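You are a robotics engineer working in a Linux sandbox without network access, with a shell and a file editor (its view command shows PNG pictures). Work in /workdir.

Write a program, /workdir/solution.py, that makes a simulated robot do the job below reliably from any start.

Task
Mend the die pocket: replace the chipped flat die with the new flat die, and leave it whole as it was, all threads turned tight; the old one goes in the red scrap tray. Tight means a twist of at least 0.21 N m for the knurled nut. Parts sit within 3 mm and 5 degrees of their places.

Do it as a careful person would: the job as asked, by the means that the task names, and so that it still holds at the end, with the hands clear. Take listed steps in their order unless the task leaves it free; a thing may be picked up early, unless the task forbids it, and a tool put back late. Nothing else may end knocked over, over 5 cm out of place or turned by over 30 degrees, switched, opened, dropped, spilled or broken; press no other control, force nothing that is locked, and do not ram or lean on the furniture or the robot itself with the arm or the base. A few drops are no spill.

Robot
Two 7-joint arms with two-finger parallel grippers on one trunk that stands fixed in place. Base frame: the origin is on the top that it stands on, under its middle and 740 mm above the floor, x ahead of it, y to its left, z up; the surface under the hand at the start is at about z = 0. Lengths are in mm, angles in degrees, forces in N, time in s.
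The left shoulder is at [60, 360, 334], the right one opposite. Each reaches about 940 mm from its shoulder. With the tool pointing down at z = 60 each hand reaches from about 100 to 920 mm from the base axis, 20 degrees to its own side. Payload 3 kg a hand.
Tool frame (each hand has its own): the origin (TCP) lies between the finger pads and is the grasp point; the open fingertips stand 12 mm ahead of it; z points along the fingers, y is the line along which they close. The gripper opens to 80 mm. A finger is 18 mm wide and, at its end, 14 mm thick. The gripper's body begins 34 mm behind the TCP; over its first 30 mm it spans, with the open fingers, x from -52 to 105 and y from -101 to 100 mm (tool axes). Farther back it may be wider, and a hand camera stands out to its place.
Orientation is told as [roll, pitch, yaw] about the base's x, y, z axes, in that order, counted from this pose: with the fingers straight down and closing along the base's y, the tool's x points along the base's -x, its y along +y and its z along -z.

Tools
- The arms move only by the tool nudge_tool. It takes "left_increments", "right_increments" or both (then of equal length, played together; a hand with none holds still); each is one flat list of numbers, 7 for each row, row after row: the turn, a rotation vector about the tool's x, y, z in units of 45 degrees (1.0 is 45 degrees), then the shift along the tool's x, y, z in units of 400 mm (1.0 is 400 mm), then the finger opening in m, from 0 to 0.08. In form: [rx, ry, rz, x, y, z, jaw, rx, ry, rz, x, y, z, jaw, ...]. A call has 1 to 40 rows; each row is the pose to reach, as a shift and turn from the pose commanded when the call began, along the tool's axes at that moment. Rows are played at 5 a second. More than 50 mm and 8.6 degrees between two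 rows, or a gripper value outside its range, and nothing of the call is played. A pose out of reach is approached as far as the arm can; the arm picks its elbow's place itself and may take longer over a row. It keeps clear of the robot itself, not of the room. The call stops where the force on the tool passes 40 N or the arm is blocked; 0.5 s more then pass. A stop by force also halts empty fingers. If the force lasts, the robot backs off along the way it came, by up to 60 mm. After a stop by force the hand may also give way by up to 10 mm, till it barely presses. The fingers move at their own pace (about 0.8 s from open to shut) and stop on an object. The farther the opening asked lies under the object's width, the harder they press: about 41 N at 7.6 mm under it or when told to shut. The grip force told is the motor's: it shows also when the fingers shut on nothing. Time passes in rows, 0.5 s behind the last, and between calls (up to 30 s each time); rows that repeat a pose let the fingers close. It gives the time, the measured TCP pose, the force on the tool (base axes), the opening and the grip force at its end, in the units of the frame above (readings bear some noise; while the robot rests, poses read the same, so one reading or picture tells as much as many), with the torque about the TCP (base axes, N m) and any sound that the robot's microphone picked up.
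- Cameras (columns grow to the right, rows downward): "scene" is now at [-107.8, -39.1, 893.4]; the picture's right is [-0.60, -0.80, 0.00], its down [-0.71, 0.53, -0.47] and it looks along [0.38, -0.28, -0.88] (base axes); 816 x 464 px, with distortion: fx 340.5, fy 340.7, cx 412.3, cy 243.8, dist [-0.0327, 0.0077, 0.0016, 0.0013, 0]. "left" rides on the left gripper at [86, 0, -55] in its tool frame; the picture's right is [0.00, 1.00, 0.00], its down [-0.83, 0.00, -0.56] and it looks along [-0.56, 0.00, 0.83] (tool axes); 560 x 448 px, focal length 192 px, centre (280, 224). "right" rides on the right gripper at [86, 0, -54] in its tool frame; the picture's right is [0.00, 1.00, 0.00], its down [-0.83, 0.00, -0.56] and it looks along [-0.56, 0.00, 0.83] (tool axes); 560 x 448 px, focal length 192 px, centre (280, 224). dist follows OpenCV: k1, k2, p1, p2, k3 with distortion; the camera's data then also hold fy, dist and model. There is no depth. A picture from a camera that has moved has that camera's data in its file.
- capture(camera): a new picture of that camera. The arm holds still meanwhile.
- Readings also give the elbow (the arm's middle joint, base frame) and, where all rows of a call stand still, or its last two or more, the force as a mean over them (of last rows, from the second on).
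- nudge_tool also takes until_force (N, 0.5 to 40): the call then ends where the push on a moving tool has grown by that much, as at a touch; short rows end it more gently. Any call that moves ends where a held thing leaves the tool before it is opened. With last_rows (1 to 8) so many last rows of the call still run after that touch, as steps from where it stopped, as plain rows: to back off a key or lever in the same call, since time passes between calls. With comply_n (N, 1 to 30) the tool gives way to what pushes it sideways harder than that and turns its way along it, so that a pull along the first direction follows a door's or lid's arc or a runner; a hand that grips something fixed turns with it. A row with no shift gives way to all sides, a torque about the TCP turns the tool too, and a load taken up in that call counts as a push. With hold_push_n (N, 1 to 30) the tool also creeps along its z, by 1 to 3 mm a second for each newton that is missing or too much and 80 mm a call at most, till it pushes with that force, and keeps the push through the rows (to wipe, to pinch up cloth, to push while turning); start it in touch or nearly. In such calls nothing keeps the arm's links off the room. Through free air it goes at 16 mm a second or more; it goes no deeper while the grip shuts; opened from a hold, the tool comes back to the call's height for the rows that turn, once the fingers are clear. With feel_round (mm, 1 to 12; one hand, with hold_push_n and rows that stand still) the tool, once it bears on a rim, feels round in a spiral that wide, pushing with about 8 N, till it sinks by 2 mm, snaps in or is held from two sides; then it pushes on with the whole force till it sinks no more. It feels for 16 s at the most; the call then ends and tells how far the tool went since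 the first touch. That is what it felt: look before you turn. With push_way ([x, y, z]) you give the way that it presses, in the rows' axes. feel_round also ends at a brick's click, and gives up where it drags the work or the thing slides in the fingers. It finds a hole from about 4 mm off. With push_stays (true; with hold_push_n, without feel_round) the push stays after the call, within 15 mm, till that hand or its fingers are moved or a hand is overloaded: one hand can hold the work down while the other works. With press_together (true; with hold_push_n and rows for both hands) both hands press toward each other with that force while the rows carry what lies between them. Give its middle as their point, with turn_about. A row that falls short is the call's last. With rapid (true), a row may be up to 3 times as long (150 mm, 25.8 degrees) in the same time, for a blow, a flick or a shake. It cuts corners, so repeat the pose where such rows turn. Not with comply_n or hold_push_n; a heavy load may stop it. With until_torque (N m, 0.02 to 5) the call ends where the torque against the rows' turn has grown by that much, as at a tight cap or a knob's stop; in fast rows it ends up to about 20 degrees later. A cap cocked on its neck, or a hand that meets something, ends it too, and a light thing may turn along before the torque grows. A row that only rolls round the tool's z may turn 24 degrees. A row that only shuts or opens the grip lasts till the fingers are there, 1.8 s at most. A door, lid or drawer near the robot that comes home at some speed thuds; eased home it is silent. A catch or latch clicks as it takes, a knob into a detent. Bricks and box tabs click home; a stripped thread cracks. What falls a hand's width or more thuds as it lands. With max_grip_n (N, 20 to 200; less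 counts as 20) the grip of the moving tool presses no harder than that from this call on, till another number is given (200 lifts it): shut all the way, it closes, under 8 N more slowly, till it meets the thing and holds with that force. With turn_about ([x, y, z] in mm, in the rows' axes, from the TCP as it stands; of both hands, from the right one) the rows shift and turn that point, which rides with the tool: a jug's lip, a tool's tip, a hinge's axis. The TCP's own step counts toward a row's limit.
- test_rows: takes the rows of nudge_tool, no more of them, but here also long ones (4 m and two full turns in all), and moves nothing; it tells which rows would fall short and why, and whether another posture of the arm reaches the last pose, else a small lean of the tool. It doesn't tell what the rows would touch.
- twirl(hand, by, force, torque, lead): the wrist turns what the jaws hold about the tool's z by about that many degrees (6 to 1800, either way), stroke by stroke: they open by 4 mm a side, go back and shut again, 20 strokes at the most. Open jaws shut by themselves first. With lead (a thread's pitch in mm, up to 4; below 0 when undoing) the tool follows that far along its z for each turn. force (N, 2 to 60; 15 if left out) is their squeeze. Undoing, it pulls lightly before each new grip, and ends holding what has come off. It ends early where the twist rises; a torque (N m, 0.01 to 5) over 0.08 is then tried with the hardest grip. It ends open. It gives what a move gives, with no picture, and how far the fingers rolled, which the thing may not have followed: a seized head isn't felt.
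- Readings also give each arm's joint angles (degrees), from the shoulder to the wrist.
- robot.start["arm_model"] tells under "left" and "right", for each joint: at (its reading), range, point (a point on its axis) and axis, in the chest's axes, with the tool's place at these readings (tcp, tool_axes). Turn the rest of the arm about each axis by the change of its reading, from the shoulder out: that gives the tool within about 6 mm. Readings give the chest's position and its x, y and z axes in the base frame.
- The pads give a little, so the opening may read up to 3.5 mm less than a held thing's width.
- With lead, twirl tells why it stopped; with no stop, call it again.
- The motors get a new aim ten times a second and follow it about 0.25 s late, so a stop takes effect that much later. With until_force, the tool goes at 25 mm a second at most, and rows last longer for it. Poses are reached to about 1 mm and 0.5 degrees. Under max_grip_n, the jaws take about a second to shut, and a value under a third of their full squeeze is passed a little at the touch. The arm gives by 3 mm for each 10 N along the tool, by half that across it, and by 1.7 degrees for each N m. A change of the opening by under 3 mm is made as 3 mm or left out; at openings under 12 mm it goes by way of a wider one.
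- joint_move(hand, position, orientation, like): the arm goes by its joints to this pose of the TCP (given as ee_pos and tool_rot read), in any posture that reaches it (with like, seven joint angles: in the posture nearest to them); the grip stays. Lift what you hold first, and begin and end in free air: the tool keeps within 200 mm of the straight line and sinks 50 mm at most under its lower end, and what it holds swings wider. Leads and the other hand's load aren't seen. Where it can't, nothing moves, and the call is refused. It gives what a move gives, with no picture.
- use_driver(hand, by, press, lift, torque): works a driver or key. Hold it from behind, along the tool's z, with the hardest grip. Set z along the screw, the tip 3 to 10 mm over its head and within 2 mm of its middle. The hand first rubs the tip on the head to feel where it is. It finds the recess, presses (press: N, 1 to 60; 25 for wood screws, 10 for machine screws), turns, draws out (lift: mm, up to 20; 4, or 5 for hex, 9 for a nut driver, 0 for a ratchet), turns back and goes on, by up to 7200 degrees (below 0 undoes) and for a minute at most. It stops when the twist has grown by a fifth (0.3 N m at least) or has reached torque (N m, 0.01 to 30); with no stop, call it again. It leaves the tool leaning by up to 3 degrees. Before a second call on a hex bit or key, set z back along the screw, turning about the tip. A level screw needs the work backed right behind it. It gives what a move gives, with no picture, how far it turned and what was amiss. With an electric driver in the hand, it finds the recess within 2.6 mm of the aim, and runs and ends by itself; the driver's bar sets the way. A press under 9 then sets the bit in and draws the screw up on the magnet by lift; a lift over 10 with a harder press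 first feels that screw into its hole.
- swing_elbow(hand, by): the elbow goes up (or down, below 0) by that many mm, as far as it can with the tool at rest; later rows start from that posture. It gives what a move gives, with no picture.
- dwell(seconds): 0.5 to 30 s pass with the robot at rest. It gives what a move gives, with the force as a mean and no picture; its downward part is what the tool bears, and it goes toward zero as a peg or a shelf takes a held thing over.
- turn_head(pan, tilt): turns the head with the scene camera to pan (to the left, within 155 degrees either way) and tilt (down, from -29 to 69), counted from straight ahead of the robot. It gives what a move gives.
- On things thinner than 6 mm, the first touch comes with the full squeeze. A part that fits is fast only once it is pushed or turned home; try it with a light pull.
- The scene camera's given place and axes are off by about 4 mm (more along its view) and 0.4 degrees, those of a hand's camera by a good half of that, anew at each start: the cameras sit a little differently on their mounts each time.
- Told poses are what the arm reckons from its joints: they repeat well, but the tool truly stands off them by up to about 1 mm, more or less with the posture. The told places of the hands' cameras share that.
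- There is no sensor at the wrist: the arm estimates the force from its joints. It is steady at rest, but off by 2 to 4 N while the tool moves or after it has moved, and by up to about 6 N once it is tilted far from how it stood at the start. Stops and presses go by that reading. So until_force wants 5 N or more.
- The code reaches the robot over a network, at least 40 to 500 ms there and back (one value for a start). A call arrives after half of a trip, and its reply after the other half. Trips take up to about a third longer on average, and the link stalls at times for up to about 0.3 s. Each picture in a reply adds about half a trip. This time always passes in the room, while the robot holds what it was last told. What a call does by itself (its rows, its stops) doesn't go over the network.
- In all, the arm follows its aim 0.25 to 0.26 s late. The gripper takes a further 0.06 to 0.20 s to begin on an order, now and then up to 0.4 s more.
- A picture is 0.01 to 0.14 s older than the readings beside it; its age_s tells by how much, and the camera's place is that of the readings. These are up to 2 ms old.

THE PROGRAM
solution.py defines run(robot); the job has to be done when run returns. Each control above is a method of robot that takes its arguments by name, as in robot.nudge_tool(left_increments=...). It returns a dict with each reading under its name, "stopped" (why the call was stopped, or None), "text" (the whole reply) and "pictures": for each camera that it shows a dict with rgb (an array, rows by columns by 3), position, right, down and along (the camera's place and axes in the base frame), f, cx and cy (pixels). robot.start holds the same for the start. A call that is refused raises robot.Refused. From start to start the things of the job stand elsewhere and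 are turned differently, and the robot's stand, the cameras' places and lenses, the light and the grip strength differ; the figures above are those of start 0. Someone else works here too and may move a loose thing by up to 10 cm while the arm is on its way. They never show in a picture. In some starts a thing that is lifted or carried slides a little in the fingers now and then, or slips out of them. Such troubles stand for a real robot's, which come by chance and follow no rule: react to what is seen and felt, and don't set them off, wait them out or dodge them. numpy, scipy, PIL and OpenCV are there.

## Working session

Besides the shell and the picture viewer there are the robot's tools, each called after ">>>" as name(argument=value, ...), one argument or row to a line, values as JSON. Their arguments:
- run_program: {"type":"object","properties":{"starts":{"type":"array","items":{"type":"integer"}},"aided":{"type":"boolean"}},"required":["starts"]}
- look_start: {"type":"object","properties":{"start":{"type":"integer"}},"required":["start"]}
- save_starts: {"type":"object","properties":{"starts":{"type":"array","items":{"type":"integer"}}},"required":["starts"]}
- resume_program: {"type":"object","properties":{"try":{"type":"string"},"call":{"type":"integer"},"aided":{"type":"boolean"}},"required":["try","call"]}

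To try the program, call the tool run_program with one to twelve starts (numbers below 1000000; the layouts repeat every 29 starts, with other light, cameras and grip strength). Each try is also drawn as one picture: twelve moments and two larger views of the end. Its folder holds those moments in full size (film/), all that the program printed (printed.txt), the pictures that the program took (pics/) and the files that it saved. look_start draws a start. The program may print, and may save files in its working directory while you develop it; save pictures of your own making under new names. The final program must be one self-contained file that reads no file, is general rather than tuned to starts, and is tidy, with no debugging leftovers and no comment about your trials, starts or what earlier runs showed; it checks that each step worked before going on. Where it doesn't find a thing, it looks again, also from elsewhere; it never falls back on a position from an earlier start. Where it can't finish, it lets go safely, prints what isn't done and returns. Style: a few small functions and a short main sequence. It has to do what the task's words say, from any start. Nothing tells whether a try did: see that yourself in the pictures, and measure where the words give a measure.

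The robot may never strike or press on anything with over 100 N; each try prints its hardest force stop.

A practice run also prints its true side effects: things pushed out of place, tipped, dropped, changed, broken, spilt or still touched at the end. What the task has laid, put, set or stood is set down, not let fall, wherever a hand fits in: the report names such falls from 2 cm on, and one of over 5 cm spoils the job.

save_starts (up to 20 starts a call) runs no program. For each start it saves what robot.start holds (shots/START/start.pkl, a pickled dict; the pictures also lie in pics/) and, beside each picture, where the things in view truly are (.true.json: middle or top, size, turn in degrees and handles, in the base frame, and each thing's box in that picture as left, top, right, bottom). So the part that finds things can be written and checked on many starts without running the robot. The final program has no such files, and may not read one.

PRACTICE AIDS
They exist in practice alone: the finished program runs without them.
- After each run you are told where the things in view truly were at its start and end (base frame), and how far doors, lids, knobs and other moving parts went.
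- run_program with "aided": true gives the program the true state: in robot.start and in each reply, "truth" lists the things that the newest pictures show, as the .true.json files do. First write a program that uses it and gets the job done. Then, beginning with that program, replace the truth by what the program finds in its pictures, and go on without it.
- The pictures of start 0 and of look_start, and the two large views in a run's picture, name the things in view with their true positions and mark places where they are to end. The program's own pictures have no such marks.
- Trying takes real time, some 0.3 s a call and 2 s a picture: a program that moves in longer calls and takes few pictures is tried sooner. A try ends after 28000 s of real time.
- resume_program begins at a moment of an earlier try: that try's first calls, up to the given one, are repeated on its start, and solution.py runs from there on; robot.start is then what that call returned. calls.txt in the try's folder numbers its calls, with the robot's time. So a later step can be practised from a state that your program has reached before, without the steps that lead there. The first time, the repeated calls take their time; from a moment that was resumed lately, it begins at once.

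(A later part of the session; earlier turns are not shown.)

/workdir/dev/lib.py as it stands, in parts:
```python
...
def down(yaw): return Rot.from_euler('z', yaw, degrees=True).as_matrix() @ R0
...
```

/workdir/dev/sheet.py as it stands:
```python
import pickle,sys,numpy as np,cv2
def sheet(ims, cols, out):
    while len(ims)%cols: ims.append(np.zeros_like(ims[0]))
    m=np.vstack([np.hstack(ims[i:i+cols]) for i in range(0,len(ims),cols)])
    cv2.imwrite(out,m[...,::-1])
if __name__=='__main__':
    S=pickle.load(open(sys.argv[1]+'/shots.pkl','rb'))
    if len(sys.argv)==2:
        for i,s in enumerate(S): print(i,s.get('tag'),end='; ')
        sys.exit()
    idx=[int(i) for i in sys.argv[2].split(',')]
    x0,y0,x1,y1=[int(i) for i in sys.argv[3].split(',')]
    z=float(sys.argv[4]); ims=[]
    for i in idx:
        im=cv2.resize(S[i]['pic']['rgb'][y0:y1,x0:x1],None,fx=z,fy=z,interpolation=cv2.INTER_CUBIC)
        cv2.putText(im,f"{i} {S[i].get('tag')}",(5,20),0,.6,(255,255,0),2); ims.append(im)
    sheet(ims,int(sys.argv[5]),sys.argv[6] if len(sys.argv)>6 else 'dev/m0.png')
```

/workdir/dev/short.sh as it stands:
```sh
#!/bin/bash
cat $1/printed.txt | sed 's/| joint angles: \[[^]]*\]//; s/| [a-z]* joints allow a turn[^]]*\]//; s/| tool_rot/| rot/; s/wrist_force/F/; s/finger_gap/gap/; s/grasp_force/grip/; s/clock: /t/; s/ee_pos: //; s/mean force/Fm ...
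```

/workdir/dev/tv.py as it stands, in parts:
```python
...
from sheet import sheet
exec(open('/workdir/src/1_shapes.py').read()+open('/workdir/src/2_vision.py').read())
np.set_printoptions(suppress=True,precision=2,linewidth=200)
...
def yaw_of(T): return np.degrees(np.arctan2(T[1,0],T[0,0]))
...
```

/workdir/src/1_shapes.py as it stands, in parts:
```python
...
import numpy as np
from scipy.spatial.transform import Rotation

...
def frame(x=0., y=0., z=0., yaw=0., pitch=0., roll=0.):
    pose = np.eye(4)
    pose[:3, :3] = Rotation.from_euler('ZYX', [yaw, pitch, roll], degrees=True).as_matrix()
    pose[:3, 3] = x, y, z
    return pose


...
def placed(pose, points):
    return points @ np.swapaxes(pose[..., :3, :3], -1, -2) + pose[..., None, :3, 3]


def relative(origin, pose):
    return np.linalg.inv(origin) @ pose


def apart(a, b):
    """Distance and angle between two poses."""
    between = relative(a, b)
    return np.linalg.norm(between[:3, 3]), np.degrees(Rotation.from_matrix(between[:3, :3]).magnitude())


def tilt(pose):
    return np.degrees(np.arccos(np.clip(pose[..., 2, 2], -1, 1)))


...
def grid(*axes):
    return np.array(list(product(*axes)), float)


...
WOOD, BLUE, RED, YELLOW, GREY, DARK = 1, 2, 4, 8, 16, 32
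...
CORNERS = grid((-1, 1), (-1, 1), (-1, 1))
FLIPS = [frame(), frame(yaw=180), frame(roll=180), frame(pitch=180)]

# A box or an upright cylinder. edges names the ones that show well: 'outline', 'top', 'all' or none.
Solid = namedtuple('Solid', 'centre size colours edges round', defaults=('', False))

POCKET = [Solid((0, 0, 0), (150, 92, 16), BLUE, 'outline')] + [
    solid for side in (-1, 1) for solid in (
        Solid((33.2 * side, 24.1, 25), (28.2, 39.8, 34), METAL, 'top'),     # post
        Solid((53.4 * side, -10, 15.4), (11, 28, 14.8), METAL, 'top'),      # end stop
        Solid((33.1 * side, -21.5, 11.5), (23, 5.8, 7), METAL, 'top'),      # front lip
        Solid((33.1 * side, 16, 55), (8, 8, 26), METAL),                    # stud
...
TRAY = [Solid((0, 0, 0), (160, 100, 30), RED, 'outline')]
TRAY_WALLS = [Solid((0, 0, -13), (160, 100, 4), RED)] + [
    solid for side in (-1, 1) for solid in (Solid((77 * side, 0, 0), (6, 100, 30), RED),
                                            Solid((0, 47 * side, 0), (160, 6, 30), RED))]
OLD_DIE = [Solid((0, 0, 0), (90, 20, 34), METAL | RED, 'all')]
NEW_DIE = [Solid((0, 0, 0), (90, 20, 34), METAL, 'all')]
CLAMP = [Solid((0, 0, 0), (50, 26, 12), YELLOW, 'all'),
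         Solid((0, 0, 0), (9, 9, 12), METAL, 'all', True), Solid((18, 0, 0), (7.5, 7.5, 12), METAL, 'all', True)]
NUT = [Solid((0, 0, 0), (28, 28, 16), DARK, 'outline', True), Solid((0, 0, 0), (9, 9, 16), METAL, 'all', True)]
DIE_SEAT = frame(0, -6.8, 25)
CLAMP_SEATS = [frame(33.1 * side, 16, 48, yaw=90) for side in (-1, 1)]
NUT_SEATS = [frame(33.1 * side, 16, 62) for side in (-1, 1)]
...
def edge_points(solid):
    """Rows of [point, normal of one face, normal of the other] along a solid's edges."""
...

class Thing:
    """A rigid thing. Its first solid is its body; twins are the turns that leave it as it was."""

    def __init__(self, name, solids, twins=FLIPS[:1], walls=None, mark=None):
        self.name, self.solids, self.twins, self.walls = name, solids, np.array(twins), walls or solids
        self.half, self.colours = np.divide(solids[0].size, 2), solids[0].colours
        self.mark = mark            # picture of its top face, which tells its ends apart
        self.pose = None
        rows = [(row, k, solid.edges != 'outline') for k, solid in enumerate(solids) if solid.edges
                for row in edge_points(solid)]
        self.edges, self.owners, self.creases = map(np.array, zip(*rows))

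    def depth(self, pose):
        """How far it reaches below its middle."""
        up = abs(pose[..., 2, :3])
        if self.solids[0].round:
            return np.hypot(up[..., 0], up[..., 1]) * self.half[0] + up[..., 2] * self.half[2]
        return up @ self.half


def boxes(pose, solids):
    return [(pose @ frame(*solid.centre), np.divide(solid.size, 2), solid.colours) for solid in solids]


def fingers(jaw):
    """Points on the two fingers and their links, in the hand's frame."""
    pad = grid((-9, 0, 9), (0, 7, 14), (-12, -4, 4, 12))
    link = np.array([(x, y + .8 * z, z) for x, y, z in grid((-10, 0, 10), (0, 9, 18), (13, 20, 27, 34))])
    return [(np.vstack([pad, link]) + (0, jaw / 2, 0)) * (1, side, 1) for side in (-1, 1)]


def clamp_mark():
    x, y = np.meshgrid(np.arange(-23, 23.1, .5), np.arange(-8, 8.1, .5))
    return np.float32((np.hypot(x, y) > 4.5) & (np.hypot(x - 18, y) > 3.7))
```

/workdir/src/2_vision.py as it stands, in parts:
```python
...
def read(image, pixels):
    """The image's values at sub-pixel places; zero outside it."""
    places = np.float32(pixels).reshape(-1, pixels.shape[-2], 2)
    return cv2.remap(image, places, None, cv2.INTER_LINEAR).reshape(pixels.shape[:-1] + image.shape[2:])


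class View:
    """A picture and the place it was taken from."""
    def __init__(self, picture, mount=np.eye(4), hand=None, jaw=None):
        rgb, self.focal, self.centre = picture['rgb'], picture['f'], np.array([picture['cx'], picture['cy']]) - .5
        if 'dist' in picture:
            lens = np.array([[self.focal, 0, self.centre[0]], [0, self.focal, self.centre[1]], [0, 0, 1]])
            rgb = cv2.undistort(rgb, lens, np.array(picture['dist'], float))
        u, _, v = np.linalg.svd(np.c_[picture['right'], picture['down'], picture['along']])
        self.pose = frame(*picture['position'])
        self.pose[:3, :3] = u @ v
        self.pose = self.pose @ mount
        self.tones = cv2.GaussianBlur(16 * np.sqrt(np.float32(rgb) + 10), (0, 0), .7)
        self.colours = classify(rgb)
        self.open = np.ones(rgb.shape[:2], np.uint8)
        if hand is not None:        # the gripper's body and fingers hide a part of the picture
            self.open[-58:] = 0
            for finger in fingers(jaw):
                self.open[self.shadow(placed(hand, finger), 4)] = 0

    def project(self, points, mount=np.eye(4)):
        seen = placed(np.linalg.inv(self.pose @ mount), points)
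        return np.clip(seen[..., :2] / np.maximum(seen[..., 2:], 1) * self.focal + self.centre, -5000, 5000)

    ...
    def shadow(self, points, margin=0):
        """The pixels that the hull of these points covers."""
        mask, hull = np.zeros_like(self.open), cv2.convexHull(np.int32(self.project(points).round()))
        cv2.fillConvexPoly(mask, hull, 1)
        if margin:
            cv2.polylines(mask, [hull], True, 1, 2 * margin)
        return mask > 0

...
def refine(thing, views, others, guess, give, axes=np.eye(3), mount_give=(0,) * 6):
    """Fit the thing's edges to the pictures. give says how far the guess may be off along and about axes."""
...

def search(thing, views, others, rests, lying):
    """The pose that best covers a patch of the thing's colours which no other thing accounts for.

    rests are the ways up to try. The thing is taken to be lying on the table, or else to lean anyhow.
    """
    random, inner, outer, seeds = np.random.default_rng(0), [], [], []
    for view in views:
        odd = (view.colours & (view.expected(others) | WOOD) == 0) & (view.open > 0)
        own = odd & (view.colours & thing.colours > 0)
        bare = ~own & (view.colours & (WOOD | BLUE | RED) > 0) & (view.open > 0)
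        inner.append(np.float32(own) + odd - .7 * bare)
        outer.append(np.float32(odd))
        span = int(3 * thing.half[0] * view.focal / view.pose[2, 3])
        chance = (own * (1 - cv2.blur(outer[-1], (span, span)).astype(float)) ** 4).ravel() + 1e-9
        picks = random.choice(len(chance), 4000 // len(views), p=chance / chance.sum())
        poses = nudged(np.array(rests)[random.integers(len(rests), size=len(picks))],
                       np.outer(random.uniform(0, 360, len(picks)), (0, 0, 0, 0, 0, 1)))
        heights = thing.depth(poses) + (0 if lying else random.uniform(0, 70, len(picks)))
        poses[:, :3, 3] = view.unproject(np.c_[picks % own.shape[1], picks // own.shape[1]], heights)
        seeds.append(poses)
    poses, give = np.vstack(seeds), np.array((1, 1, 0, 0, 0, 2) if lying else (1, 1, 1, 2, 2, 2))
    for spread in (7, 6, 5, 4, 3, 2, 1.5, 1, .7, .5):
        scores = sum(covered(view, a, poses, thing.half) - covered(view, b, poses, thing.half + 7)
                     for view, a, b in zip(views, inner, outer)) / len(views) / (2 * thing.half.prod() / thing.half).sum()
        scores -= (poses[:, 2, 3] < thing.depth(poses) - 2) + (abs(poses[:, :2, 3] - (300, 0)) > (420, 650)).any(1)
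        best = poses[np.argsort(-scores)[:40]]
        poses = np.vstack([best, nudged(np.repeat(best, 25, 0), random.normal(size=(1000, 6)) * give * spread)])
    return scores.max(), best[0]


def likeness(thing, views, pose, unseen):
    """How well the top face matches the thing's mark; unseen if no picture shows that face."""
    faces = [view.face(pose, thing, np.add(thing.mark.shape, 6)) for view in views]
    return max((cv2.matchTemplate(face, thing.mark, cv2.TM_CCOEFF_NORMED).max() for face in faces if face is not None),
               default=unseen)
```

View /workdir/dev/m1.png

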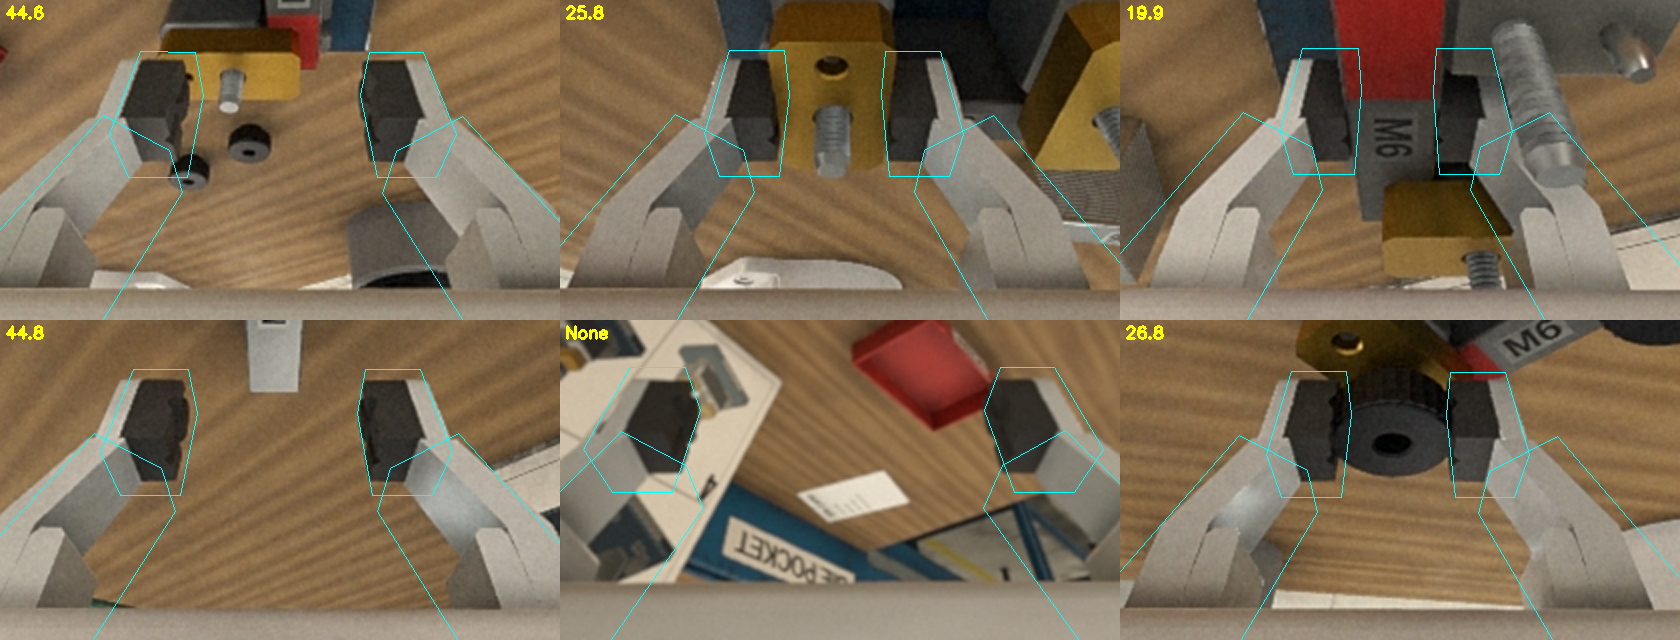

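```bash
cd /workdir && dev/short.sh runs/011_start2 330 | grep -v "^   " | sed 's/| grip: [0-9.]*//' | cut -c1-300 | head -50
```

```text
GO [303.6 -92.1  76.7] {} -> t424.8 | [303.4, -92.5, 76.8] | rot: [0.2, 0.2, -9.9] | F: [0.9, -1.2, 2.0] | Fm: [1.02, -0.74, 2.15] | moment: [0.14, 0.1, 0.01] | gap: 39.7   
GO [303.4 -92.5  76.8] {} -> t428.0 | [303.5, -93.0, 76.5] | rot: [0.3, 0.0, -99.7] | F: [0.3, -0.5, 2.1] | moment: [0.11, -0.01, -0.04] | gap: 39.7   
GO [303.5 -93.   76.5] {} -> t429.2 | [303.1, -93.0, 76.5] | rot: [0.3, 0.0, -99.7] | F: [0.2, -1.3, 2.1] | Fm: [0.14, -0.47, 2.43] | moment: [0.19, 0.08, -0.04] | gap: 26.8   
ROWS 4 {} wall 1.0 -> t430.7 | [303.0, -92.9, 76.5] | rot: [0.4, 0.0, -109.6] | F: [-0.4, -1.0, 1.3] | Fm: [-0.09, -1.26, 1.63] | moment: [0.19, -0.02, 0.12] | gap: 26.8   
ROWS 4 {} wall 0.8 -> t432.1 | [303.1, -92.6, 76.5] | rot: [0.2, -0.1, -119.3] | F: [1.4, 1.1, 4.0] | Fm: [1.27, -0.27, 2.66] | moment: [0.26, 0.33, 0.3] | gap: 27.0   
ROWS 4 {} wall 0.8 -> t433.6 | [302.9, -92.7, 76.7] | rot: [0.2, 0.0, -129.5] | F: [0.5, 0.6, 2.5] | Fm: [0.73, 0.55, 2.66] | moment: [0.06, 0.07, 0.21] | gap: 27.4   
ROWS 4 {} wall 0.9 -> t435.1 | [302.9, -92.6, 76.7] | rot: [0.2, 0.2, -139.8] | F: [0.1, 1.1, 3.3] | Fm: [0.04, 1.11, 3.37] | moment: [0.23, 0.23, -0.02] | gap: 26.8   
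ROWS 4 {} wall 1.1 -> t436.5 | [303.2, -92.2, 76.8] | rot: [0.0, 0.2, -149.2] | F: [1.5, -2.0, 2.4] | Fm: [1.09, -0.13, 2.98] | moment: [-0.04, 0.08, 0.29] | gap: 27.0   
ROWS 4 {} wall 0.9 -> t438.0 | [303.1, -92.3, 76.7] | rot: [0.0, 0.0, -159.4] | F: [-1.9, 2.9, 5.3] | Fm: [-1.12, 0.47, 2.73] | moment: [0.2, 0.07, 0.16] | gap: 27.4   
ROWS 4 {} wall 0.9 -> t439.5 | [303.0, -92.2, 76.7] | rot: [0.2, 0.1, -169.9] | F: [0.6, 2.0, 4.3] | Fm: [1.14, -0.13, 1.99] | moment: [0.01, 0.13, -0.08] | gap: 27.0   
ROWS 4 {} wall 0.8 -> t440.9 | [303.1, -92.2, 76.8] | rot: [0.0, 0.1, -179.1] | F: [1.1, 1.5, 2.5] | Fm: [0.8, 1.97, 3.28] | moment: [0.53, 0.12, 0.34] | gap: 27.0   
ROWS 4 {} wall 0.9 -> t442.4 | [303.6, -92.3, 76.9] | rot: [0.0, 0.3, 170.4] | F: [0.8, -0.9, 1.3] | Fm: [0.77, -0.03, 1.83] | moment: [0.41, -0.01, 0.23] | gap: 27.4   
ROWS 4 {} wall 0.9 -> t443.9 | [303.6, -92.4, 76.9] | rot: [0.0, 0.4, 160.1] | F: [1.2, 2.7, 0.8] | Fm: [0.88, 2.63, 2.06] | moment: [-0.28, 0.04, -0.06] | gap: 27.0   
ROWS 4 {} wall 0.8 -> t445.3 | [304.0, -92.6, 76.9] | rot: [0.0, 0.5, 150.7] | F: [2.0, 3.0, 2.4] | Fm: [2.02, 2.37, 2.38] | moment: [0.25, -0.05, 0.34] | gap: 27.0   
ROWS 4 {} wall 1.0 -> t446.8 | [303.3, -92.2, 76.9] | rot: [0.0, 0.5, 140.6] | F: [2.2, 3.7, 2.4] | Fm: [2.6, 3.26, 2.72] | moment: [-0.1, 0.05, 0.23] | gap: 27.4   
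GO [303.3 -92.2  76.9] {} -> t448.5 | [303.3, -92.2, 76.8] | rot: [0.0, 0.4, 140.5] | F: [2.0, 1.9, 2.6] | Fm: [2.22, 2.02, 2.52] | moment: [-0.17, 0.08, -0.03] | gap: 40.3   
GO [303.3 -92.2  76.8] {} -> t452.3 | [303.6, -92.7, 76.9] | rot: [0.0, -0.1, -100.1] | F: [1.6, -0.6, 1.8] | moment: [0.13, 0.07, -0.01] | gap: 40.3   
GO [303.6 -92.7  76.9] {} -> t453.7 | [303.3, -92.7, 76.9] | rot: [-0.1, 0.0, -100.2] | F: [0.1, 1.6, 4.4] | Fm: [1.17, 0.14, 2.47] | moment: [0.04, 0.24, -0.01] | gap: 27.4   
ROWS 4 {} wall 0.8 -> t455.2 | [303.3, -92.6, 76.9] | rot: [0.0, 0.0, -110.5] | F: [1.7, -0.1, 2.4] | Fm: [1.36, -0.23, 2.16] | moment: [0.03, 0.24, 0.05] | gap: 27.0   
ROWS 4 {} wall 0.9 -> t456.6 | [303.3, -92.5, 76.9] | rot: [0.0, 0.1, -119.6] | F: [-0.2, -0.2, 5.2] | Fm: [0.78, -0.81, 3.27] | moment: [0.2, 0.13, 0.37] | gap: 27.0   
ROWS 4 {} wall 0.8 -> t458.1 | [302.7, -92.7, 76.9] | rot: [0.0, 0.1, -129.9] | F: [0.5, 1.2, 2.1] | Fm: [1.14, 0.96, 2.3] | moment: [0.05, 0.07, 0.02] | gap: 27.4   
ROWS 4 {} wall 1.1 -> t459.5 | [302.6, -92.7, 76.9] | rot: [0.0, 0.1, -140.1] | F: [1.5, 0.2, 1.4] | Fm: [0.96, 0.93, 2.06] | moment: [0.06, 0.18, 0.15] | gap: 27.0   
ROWS 4 {} wall 0.8 -> t460.8 | [303.0, -92.3, 76.9] | rot: [0.0, 0.1, -149.5] | F: [0.3, 2.0, 2.3] | Fm: [0.22, 1.07, 1.42] | moment: [0.5, 0.26, 0.28] | gap: 26.8   
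ROWS 4 {} wall 0.9 -> t462.4 | [302.8, -92.3, 76.9] | rot: [0.0, -0.2, -159.9] | F: [2.3, -3.0, 1.9] | Fm: [0.9, -0.78, 2.57] | moment: [0.16, 0.16, 0.2] | gap: 27.4   
ROWS 4 {} wall 0.8 -> t463.9 | [302.8, -92.3, 77.0] | rot: [0.0, -0.1, -170.1] | F: [1.3, -1.1, 0.7] | Fm: [1.57, -0.03, 1.39] | moment: [-0.16, -0.02, -0.02] | gap: 27.0   
ROWS 4 {} wall 0.9 -> t465.3 | [303.7, -92.1, 76.9] | rot: [0.0, -0.1, -179.8] | F: [-0.9, 0.7, 3.7] | Fm: [-0.4, -0.89, 3.45] | moment: [-0.09, 0.09, 0.31] | gap: 26.8   
ROWS 4 {} wall 0.9 -> t466.8 | [303.9, -92.2, 76.9] | rot: [0.0, 0.0, 170.1] | F: [1.0, -1.3, 1.1] | Fm: [0.36, -0.04, 1.62] | moment: [0.4, -0.09, 0.29] | gap: 27.4   
ROWS 4 {} wall 0.9 -> t468.4 | [303.5, -92.2, 76.8] | rot: [0.0, 0.1, 159.8] | F: [1.8, 2.6, 4.7] | Fm: [2.05, -0.14, 3.15] | moment: [-0.16, 0.25, -0.05] | gap: 27.0   
ROWS 4 {} wall 0.8 -> t469.7 | [303.5, -92.2, 76.9] | rot: [0.0, 0.2, 150.3] | F: [2.2, -1.5, 1.0] | Fm: [1.67, -1.47, 1.34] | moment: [0.07, 0.08, 0.51] | gap: 26.8   
t472.4 | [303.5, -92.2, 76.8] | rot: [0.0, 0.1, 150.1] | F: [3.2, -1.7, 1.1] | Fm: [2.73, -1.55, 1.57] | moment: [-0.1, 0.29, 0.24] | gap: 26.8  
GO [303.5 -92.2  76.9] {} -> t474.1 | [303.5, -92.2, 76.8] | rot: [0.0, 0.1, 149.6] | F: [2.6, -0.8, 1.5] | Fm: [2.54, -0.95, 1.47] | moment: [0.09, 0.14, 0.01] | gap: 39.7   
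```

```bash
cd /workdir && python - <<'E'
s=open('src/1_shapes.py').read()
a=s.index('class Thing:')
s=s[:a]+'''class Thing:
    """A rigid thing. Its first solid is its body; twins are the turns that leave it as it was."""

    def __init__(self, name, solids, twins=FLIPS[:1], loose=True, walls=None, mark=None):
        self.name, self.solids, self.walls, self.twins = name, solids, walls or solids, np.array(twins)
        self.half, self.colours, self.round = np.divide(solids[0].size, 2), solids[0].colours, solids[0].round
        self.loose = loose          # whether it is handled, and so may come to lie any way up
        self.mark = mark            # picture of its top face, which tells its ends apart
        self.host = self.offset = None
        rows = [(row, k, solid.edges != 'outline') for k, solid in enumerate(solids) if solid.edges
                for row in edge_points(solid)]
        self.edges, self.owners, self.creases = map(np.array, zip(*rows))

    @property
    def pose(self):
        if self.host is None:
            return self.offset
        return None if self.host.pose is None else self.host.pose @ self.offset

    def place(self, pose, host=None):
        """Note where it is, and which hand or thing it moves with."""
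        self.host, self.offset = host, pose if host is None else relative(host.pose, pose)

    def is_at(self, pose, distance, angle):
        misses = relative(pose, self.pose @ self.twins)
        angles = tilt(misses) if self.round else np.degrees(Rotation.from_matrix(misses[:, :3, :3]).magnitude())
        return np.linalg.norm(misses[0, :3, 3]) < distance and angles.min() < angle

    def depth(self, pose):
        """How far it reaches below its middle."""
        up = abs(pose[..., 2, :3])
        if self.round:
            return np.hypot(up[..., 0], up[..., 1]) * self.half[0] + up[..., 2] * self.half[2]
        return up @ self.half

    def landing(self, pose):
        """Set down like this: how many quarter turns it will lie from upright, and by what angle it will tip."""
        up = pose[2, :3]
        if self.round:
            up = np.array([np.hypot(*up[:2]), 0, up[2]])
        axis = abs(up / self.half).argmax()
        turns = 0 if axis == 2 and (up[2] > 0 or len(self.twins) > 1) else 1 if axis == 0 else 2
        return turns, np.degrees(np.arccos(min(abs(up[axis]), 1)))


def boxes(pose, solids):
    return [Box(pose @ frame(*solid.centre), np.divide(solid.size, 2), solid.colours) for solid in solids]


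def hand_boxes(jaw):
    """The finger pads, their links and, last, the gripper's body, in the hand's frame."""
    return [box for side in (-1, 1) for box in (
        Box(frame(0, side * (jaw / 2 + 7.5), -1), np.array((9, 7, 11))),
        Box(frame(0, side * (jaw / 2 + 20), 25, roll=-30 * side), np.array((8, 7, 17))))
    ] + [Box(frame(-26.5, 0, 74), np.array((78.5, 100, 40)))]


def clearance(poses, carried, fixed):
    """For each pose of a frame that carries boxes, how far at least they stay from the fixed ones."""
    a, b = np.array([box.half for box in carried]), np.array([box.half for box in fixed])[:, None, None]
    between = (np.linalg.inv([box.pose for box in fixed])[:, None, None] @ np.reshape(poses, (-1, 1, 4, 4))
               @ np.array([box.pose for box in carried]))
    turn, shift = between[..., :3, :3], between[..., :3, 3]
    along_fixed = abs(shift) - b - (abs(turn) * a[:, None]).sum(-1)
    along_carried = abs((turn * shift[..., None]).sum(-2)) - a - (abs(turn) * b[..., None]).sum(-2)
    return np.maximum(along_fixed, along_carried).max(-1).min((0, 2))


def clamp_mark():
    x, y = np.meshgrid(np.arange(-23, 23.1, .5), np.arange(-8, 8.1, .5))
    return np.float32((np.hypot(x, y) > 4.5) & (np.hypot(x - 18, y) > 3.7))

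'''
s=s.replace('''FLIPS = [frame(), frame(yaw=180), frame(roll=180), frame(pitch=180)]
''','''FLIPS = [frame(), frame(yaw=180), frame(roll=180), frame(pitch=180)]
RESTS = [frame(), frame(roll=90), frame(pitch=90)]
QUARTERS = [frame(yaw=yaw) @ flip @ rest for rest in RESTS for flip in FLIPS for yaw in (0, 90)]
SPINS = [frame(yaw=yaw, roll=roll) for roll in (0, 180) for yaw in range(0, 360, 15)]
''')
s=s.replace('''Solid = namedtuple(''','''Solid = namedtuple(''').replace('''defaults=('', False))
''','''defaults=('', False))
Box = namedtuple('Box', 'pose half colours', defaults=(0,))
''')
a=s.index('def apart(a, b):'); b=s.index('def tilt(pose):')
s=s[:a]+s[b:]
open('src/1_shapes.py','w').write(s)

s=open('src/2_vision.py').read()
s=s.replace('''            for finger in fingers(jaw):
                self.open[self.shadow(placed(hand, finger), 4)] = 0
''','''            for box in hand_boxes(jaw)[:-1]:
                self.open[self.shadow(placed(hand @ box.pose, CORNERS * box.half), 2)] = 0
''')
s=s.replace('def search(thing, views, others, rests, lying):','def search(thing, views, others, on_table, lying):')
s=s.replace('''    rests are the ways up to try. The thing is taken to be lying on the table, or else to lean anyhow.
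''','''    The thing is taken to be lying on the table, or else to lean anyhow.
''')
s=s.replace("np.array(rests)[random.integers(len(rests), size=len(picks))]","np.array(RESTS)[random.integers(3 if thing.loose else 1, size=len(picks))]")
s=s.replace("thing.half + 7)","thing.half + 12)")
s=s.replace("(abs(poses[:, :2, 3] - (300, 0)) > (420, 650)).any(1)","~on_table(poses[:, :3, 3])")
s=s.replace("scores -= (poses[:, 2, 3] < thing.depth(poses) - 2) + ~on_table(poses[:, :3, 3])","scores -= (poses[:, 2, 3] < thing.depth(poses) - 2) | ~on_table(poses[:, :3, 3])")
s=s.replace("return scores.max(), best[0]","return best[0]")
open('src/2_vision.py','w').write(s)
E
cat > src/3_bench.py <<'E'

class Bench:
    """The table and what is known of the things on it."""

    def __init__(self):
        self.pocket = Thing('die pocket', POCKET, loose=False)
        self.tray = Thing('scrap tray', TRAY, FLIPS[:2], loose=False, walls=TRAY_WALLS)
        self.old_die, self.new_die = Thing('chipped die', OLD_DIE), Thing('new die', NEW_DIE)
        self.clamps = [Thing('clamp', CLAMP, FLIPS[::2], mark=clamp_mark()) for _ in CLAMP_SEATS]
        self.nuts = [Thing('nut', NUT, SPINS) for _ in NUT_SEATS]
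        riders = [self.old_die, *self.clamps, *self.nuts]
        for rider, seat in zip(riders, [DIE_SEAT, *CLAMP_SEATS, *NUT_SEATS]):
            rider.host, rider.offset = self.pocket, seat
        self.things = [self.pocket, self.tray, self.new_die, *riders]
        self.fixtures = [Box(frame(z=-50), np.array((2000, 2000, 50)))]
        self.lanes, self.ends = np.arange(-450, 451, 30), np.full(31, 700)
        self.spots = np.zeros((0, 3))

    def measure(self, view):
        """Take from an overview where the bare table ends, and where there is room to set things down."""
        wood = np.uint8(view.colours == WOOD)
        points = grid(np.arange(400, 711, 10), self.lanes, [0])
        bare = read(cv2.erode(wood, np.ones((5, 5))), view.project(points))
        self.ends = grey_closing((bare * points[:, 0]).reshape(-1, len(self.lanes)).max(0, initial=400), 7) + 10
        self.fixtures += [Box(frame(end, lane, 0, pitch=26) @ frame(100, 0, 150), np.array((100, 25, 150)))
                          for end, lane in zip(self.ends, self.lanes)]      # the leaflet leans back from there
        points = grid(np.arange(130, 500, 30), np.arange(-300, 301, 30), [0])
        self.spots = points[read(cv2.blur(np.float32(wood), (33, 33)), view.project(points)) > .97]

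    def on_table(self, points):
        x, y = points[:, 0], points[:, 1]
        return (x > -80) & (abs(y) < 650) & (x < np.interp(y, self.lanes, self.ends))

    def around(self, *left_out):
        """The boxes of all things whose place is known, but for these."""
        return [box for thing in self.things if thing not in left_out and thing.pose is not None
                for box in boxes(thing.pose, thing.walls)]

    def obstacles(self, *left_out):
        return self.fixtures + self.around(*left_out)

    def guess(self, thing, views, lying):
        riders = [rider for rider in self.things if rider.host is thing]
        return search(thing, views, self.around(thing, *riders), self.on_table, lying)

    def fit(self, thing, views, guesses, give, axes=np.eye(3), mount_give=(0,) * 6):
        """The best fit from these guesses; the mark on the thing's top counts for it or against it."""
        host, offset, fits = thing.host, thing.offset, []
        for guess in guesses:
            thing.place(guess)
            fit = refine(thing, views, self.around(thing), guess, give, axes, mount_give)
            bonus = 0 if thing.mark is None else likeness(thing, views, fit.pose, .5) - .5
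            fits.append(fit._replace(quality=fit.quality + .3 * bonus))
        thing.host, thing.offset = host, offset
        return max(fits, key=lambda fit: fit.quality)

E
sed -i 's/^from scipy.spatial.transform import Rotation/from scipy.ndimage import grey_closing\nfrom scipy.spatial.transform import Rotation/' src/1_shapes.py
sed -i "s#exec(open('/workdir/src/1_shapes.py').read()+open('/workdir/src/2_vision.py').read())#exec(''.join(open(f).read() for f in sorted(glob.glob('/workdir/src/*.py'))))#" dev/tv.py
cat > dev/t_scene.py <<'E'
exec(open('/workdir/dev/tv.py').read())
data=[(f.split('/')[1],)+tuple(pickle.load(open(f,'rb')).values()) for f in sorted(glob.glob('runs/015_*/scene.pkl'))]
ims=[]
for name,pic,truth in data:
    v=View(pic); B=Bench(); B.measure(v); out=[]; t0=time.time()
    for n,th in (('die pocket',B.pocket),('scrap tray',B.tray),('flat die',B.new_die)):
        T=B.guess(th,[v],True); th.place(T)
        tr=[t for t in truth if t['name']==n]
        out.append('%s '%(n[-6:])+('d %s yaw %5.1f z%3d'%((T[:2,3]-tr[0]['centre'][:2]).round(0),(yaw_of(T)-tr[0]['yaw']+90)%180-90,T[2,3]) if tr else str(T[:2,3].round())).ljust(32))
    print(name.ljust(12),*out,'%.1fs'%(time.time()-t0))
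    im=np.uint8(np.clip((v.tones/16)**2-10,0,255)).copy()
    for u in v.project(B.spots): cv2.circle(im,tuple(np.int32(u)),2,(0,255,0),-1)
    cv2.polylines(im,[np.int32(v.project(np.c_[B.ends,B.lanes,0*B.ends]))],False,(255,0,255),2)
    ims.append(im[40:420,200:680])
sheet(ims,4,'dev/m0.png')
print(len({tuple(q.round().ravel()+0) for q in QUARTERS}))
E
python dev/t_scene.py
```

```text
015_start0   pocket d [ 4. -3.] yaw   0.9 z  8       p tray [403.  81.]                      at die d [ 9. -8.] yaw   0.4 z 17       0.6s
015_start11  pocket d [4. 3.] yaw   9.4 z  8         p tray [401. 179.]                      at die d [9. 0.] yaw  -2.8 z 10         0.6s
015_start14  pocket d [-4. -1.] yaw   3.9 z  8       p tray [398. 184.]                      at die d [ 4. -4.] yaw  -2.0 z 10       0.6s
015_start17  pocket d [ 4. -3.] yaw  -7.6 z  8       p tray [283. -59.]                      at die d [ 16. -14.] yaw  -2.0 z 17     0.8s
015_start19  pocket d [-9.  8.] yaw  -2.1 z  8       p tray [392. 133.]                      at die d [1. 3.] yaw  -0.4 z 10         0.8s
015_start22  pocket d [ 1. -1.] yaw  -5.9 z  8       p tray [402.  80.]                      at die d [276. 755.] yaw -30.4 z 10     0.9s
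015_start24  pocket d [-3. -4.] yaw  -2.7 z  8       p tray [343. 125.]                      at die d [ 3. -5.] yaw   1.2 z 10       0.8s
015_start28  pocket d [4. 0.] yaw   2.3 z  8         p tray [302. 132.]                      at die d [439. 575.] yaw -84.6 z 10     0.7s
015_start4   pocket d [  2. -14.] yaw   2.0 z  8     p tray [356. 172.]                      at die d [  6. -19.] yaw   1.9 z 10     0.7s
015_start5   pocket d [7. 7.] yaw  -1.1 z  8         p tray [ 120. -126.]                    at die d [10.  3.] yaw   8.2 z 17       0.8s
015_start7   pocket d [-4.  0.] yaw   5.0 z  8       p tray [295. 125.]                      at die d [ 2. -9.] yaw   1.4 z 10       0.6s
015_start9   pocket d [ -2. -10.] yaw  -0.5 z  8     p tray [396. 173.]                      at die d [ 13. -11.] yaw   2.7 z 10     0.7s
24
```

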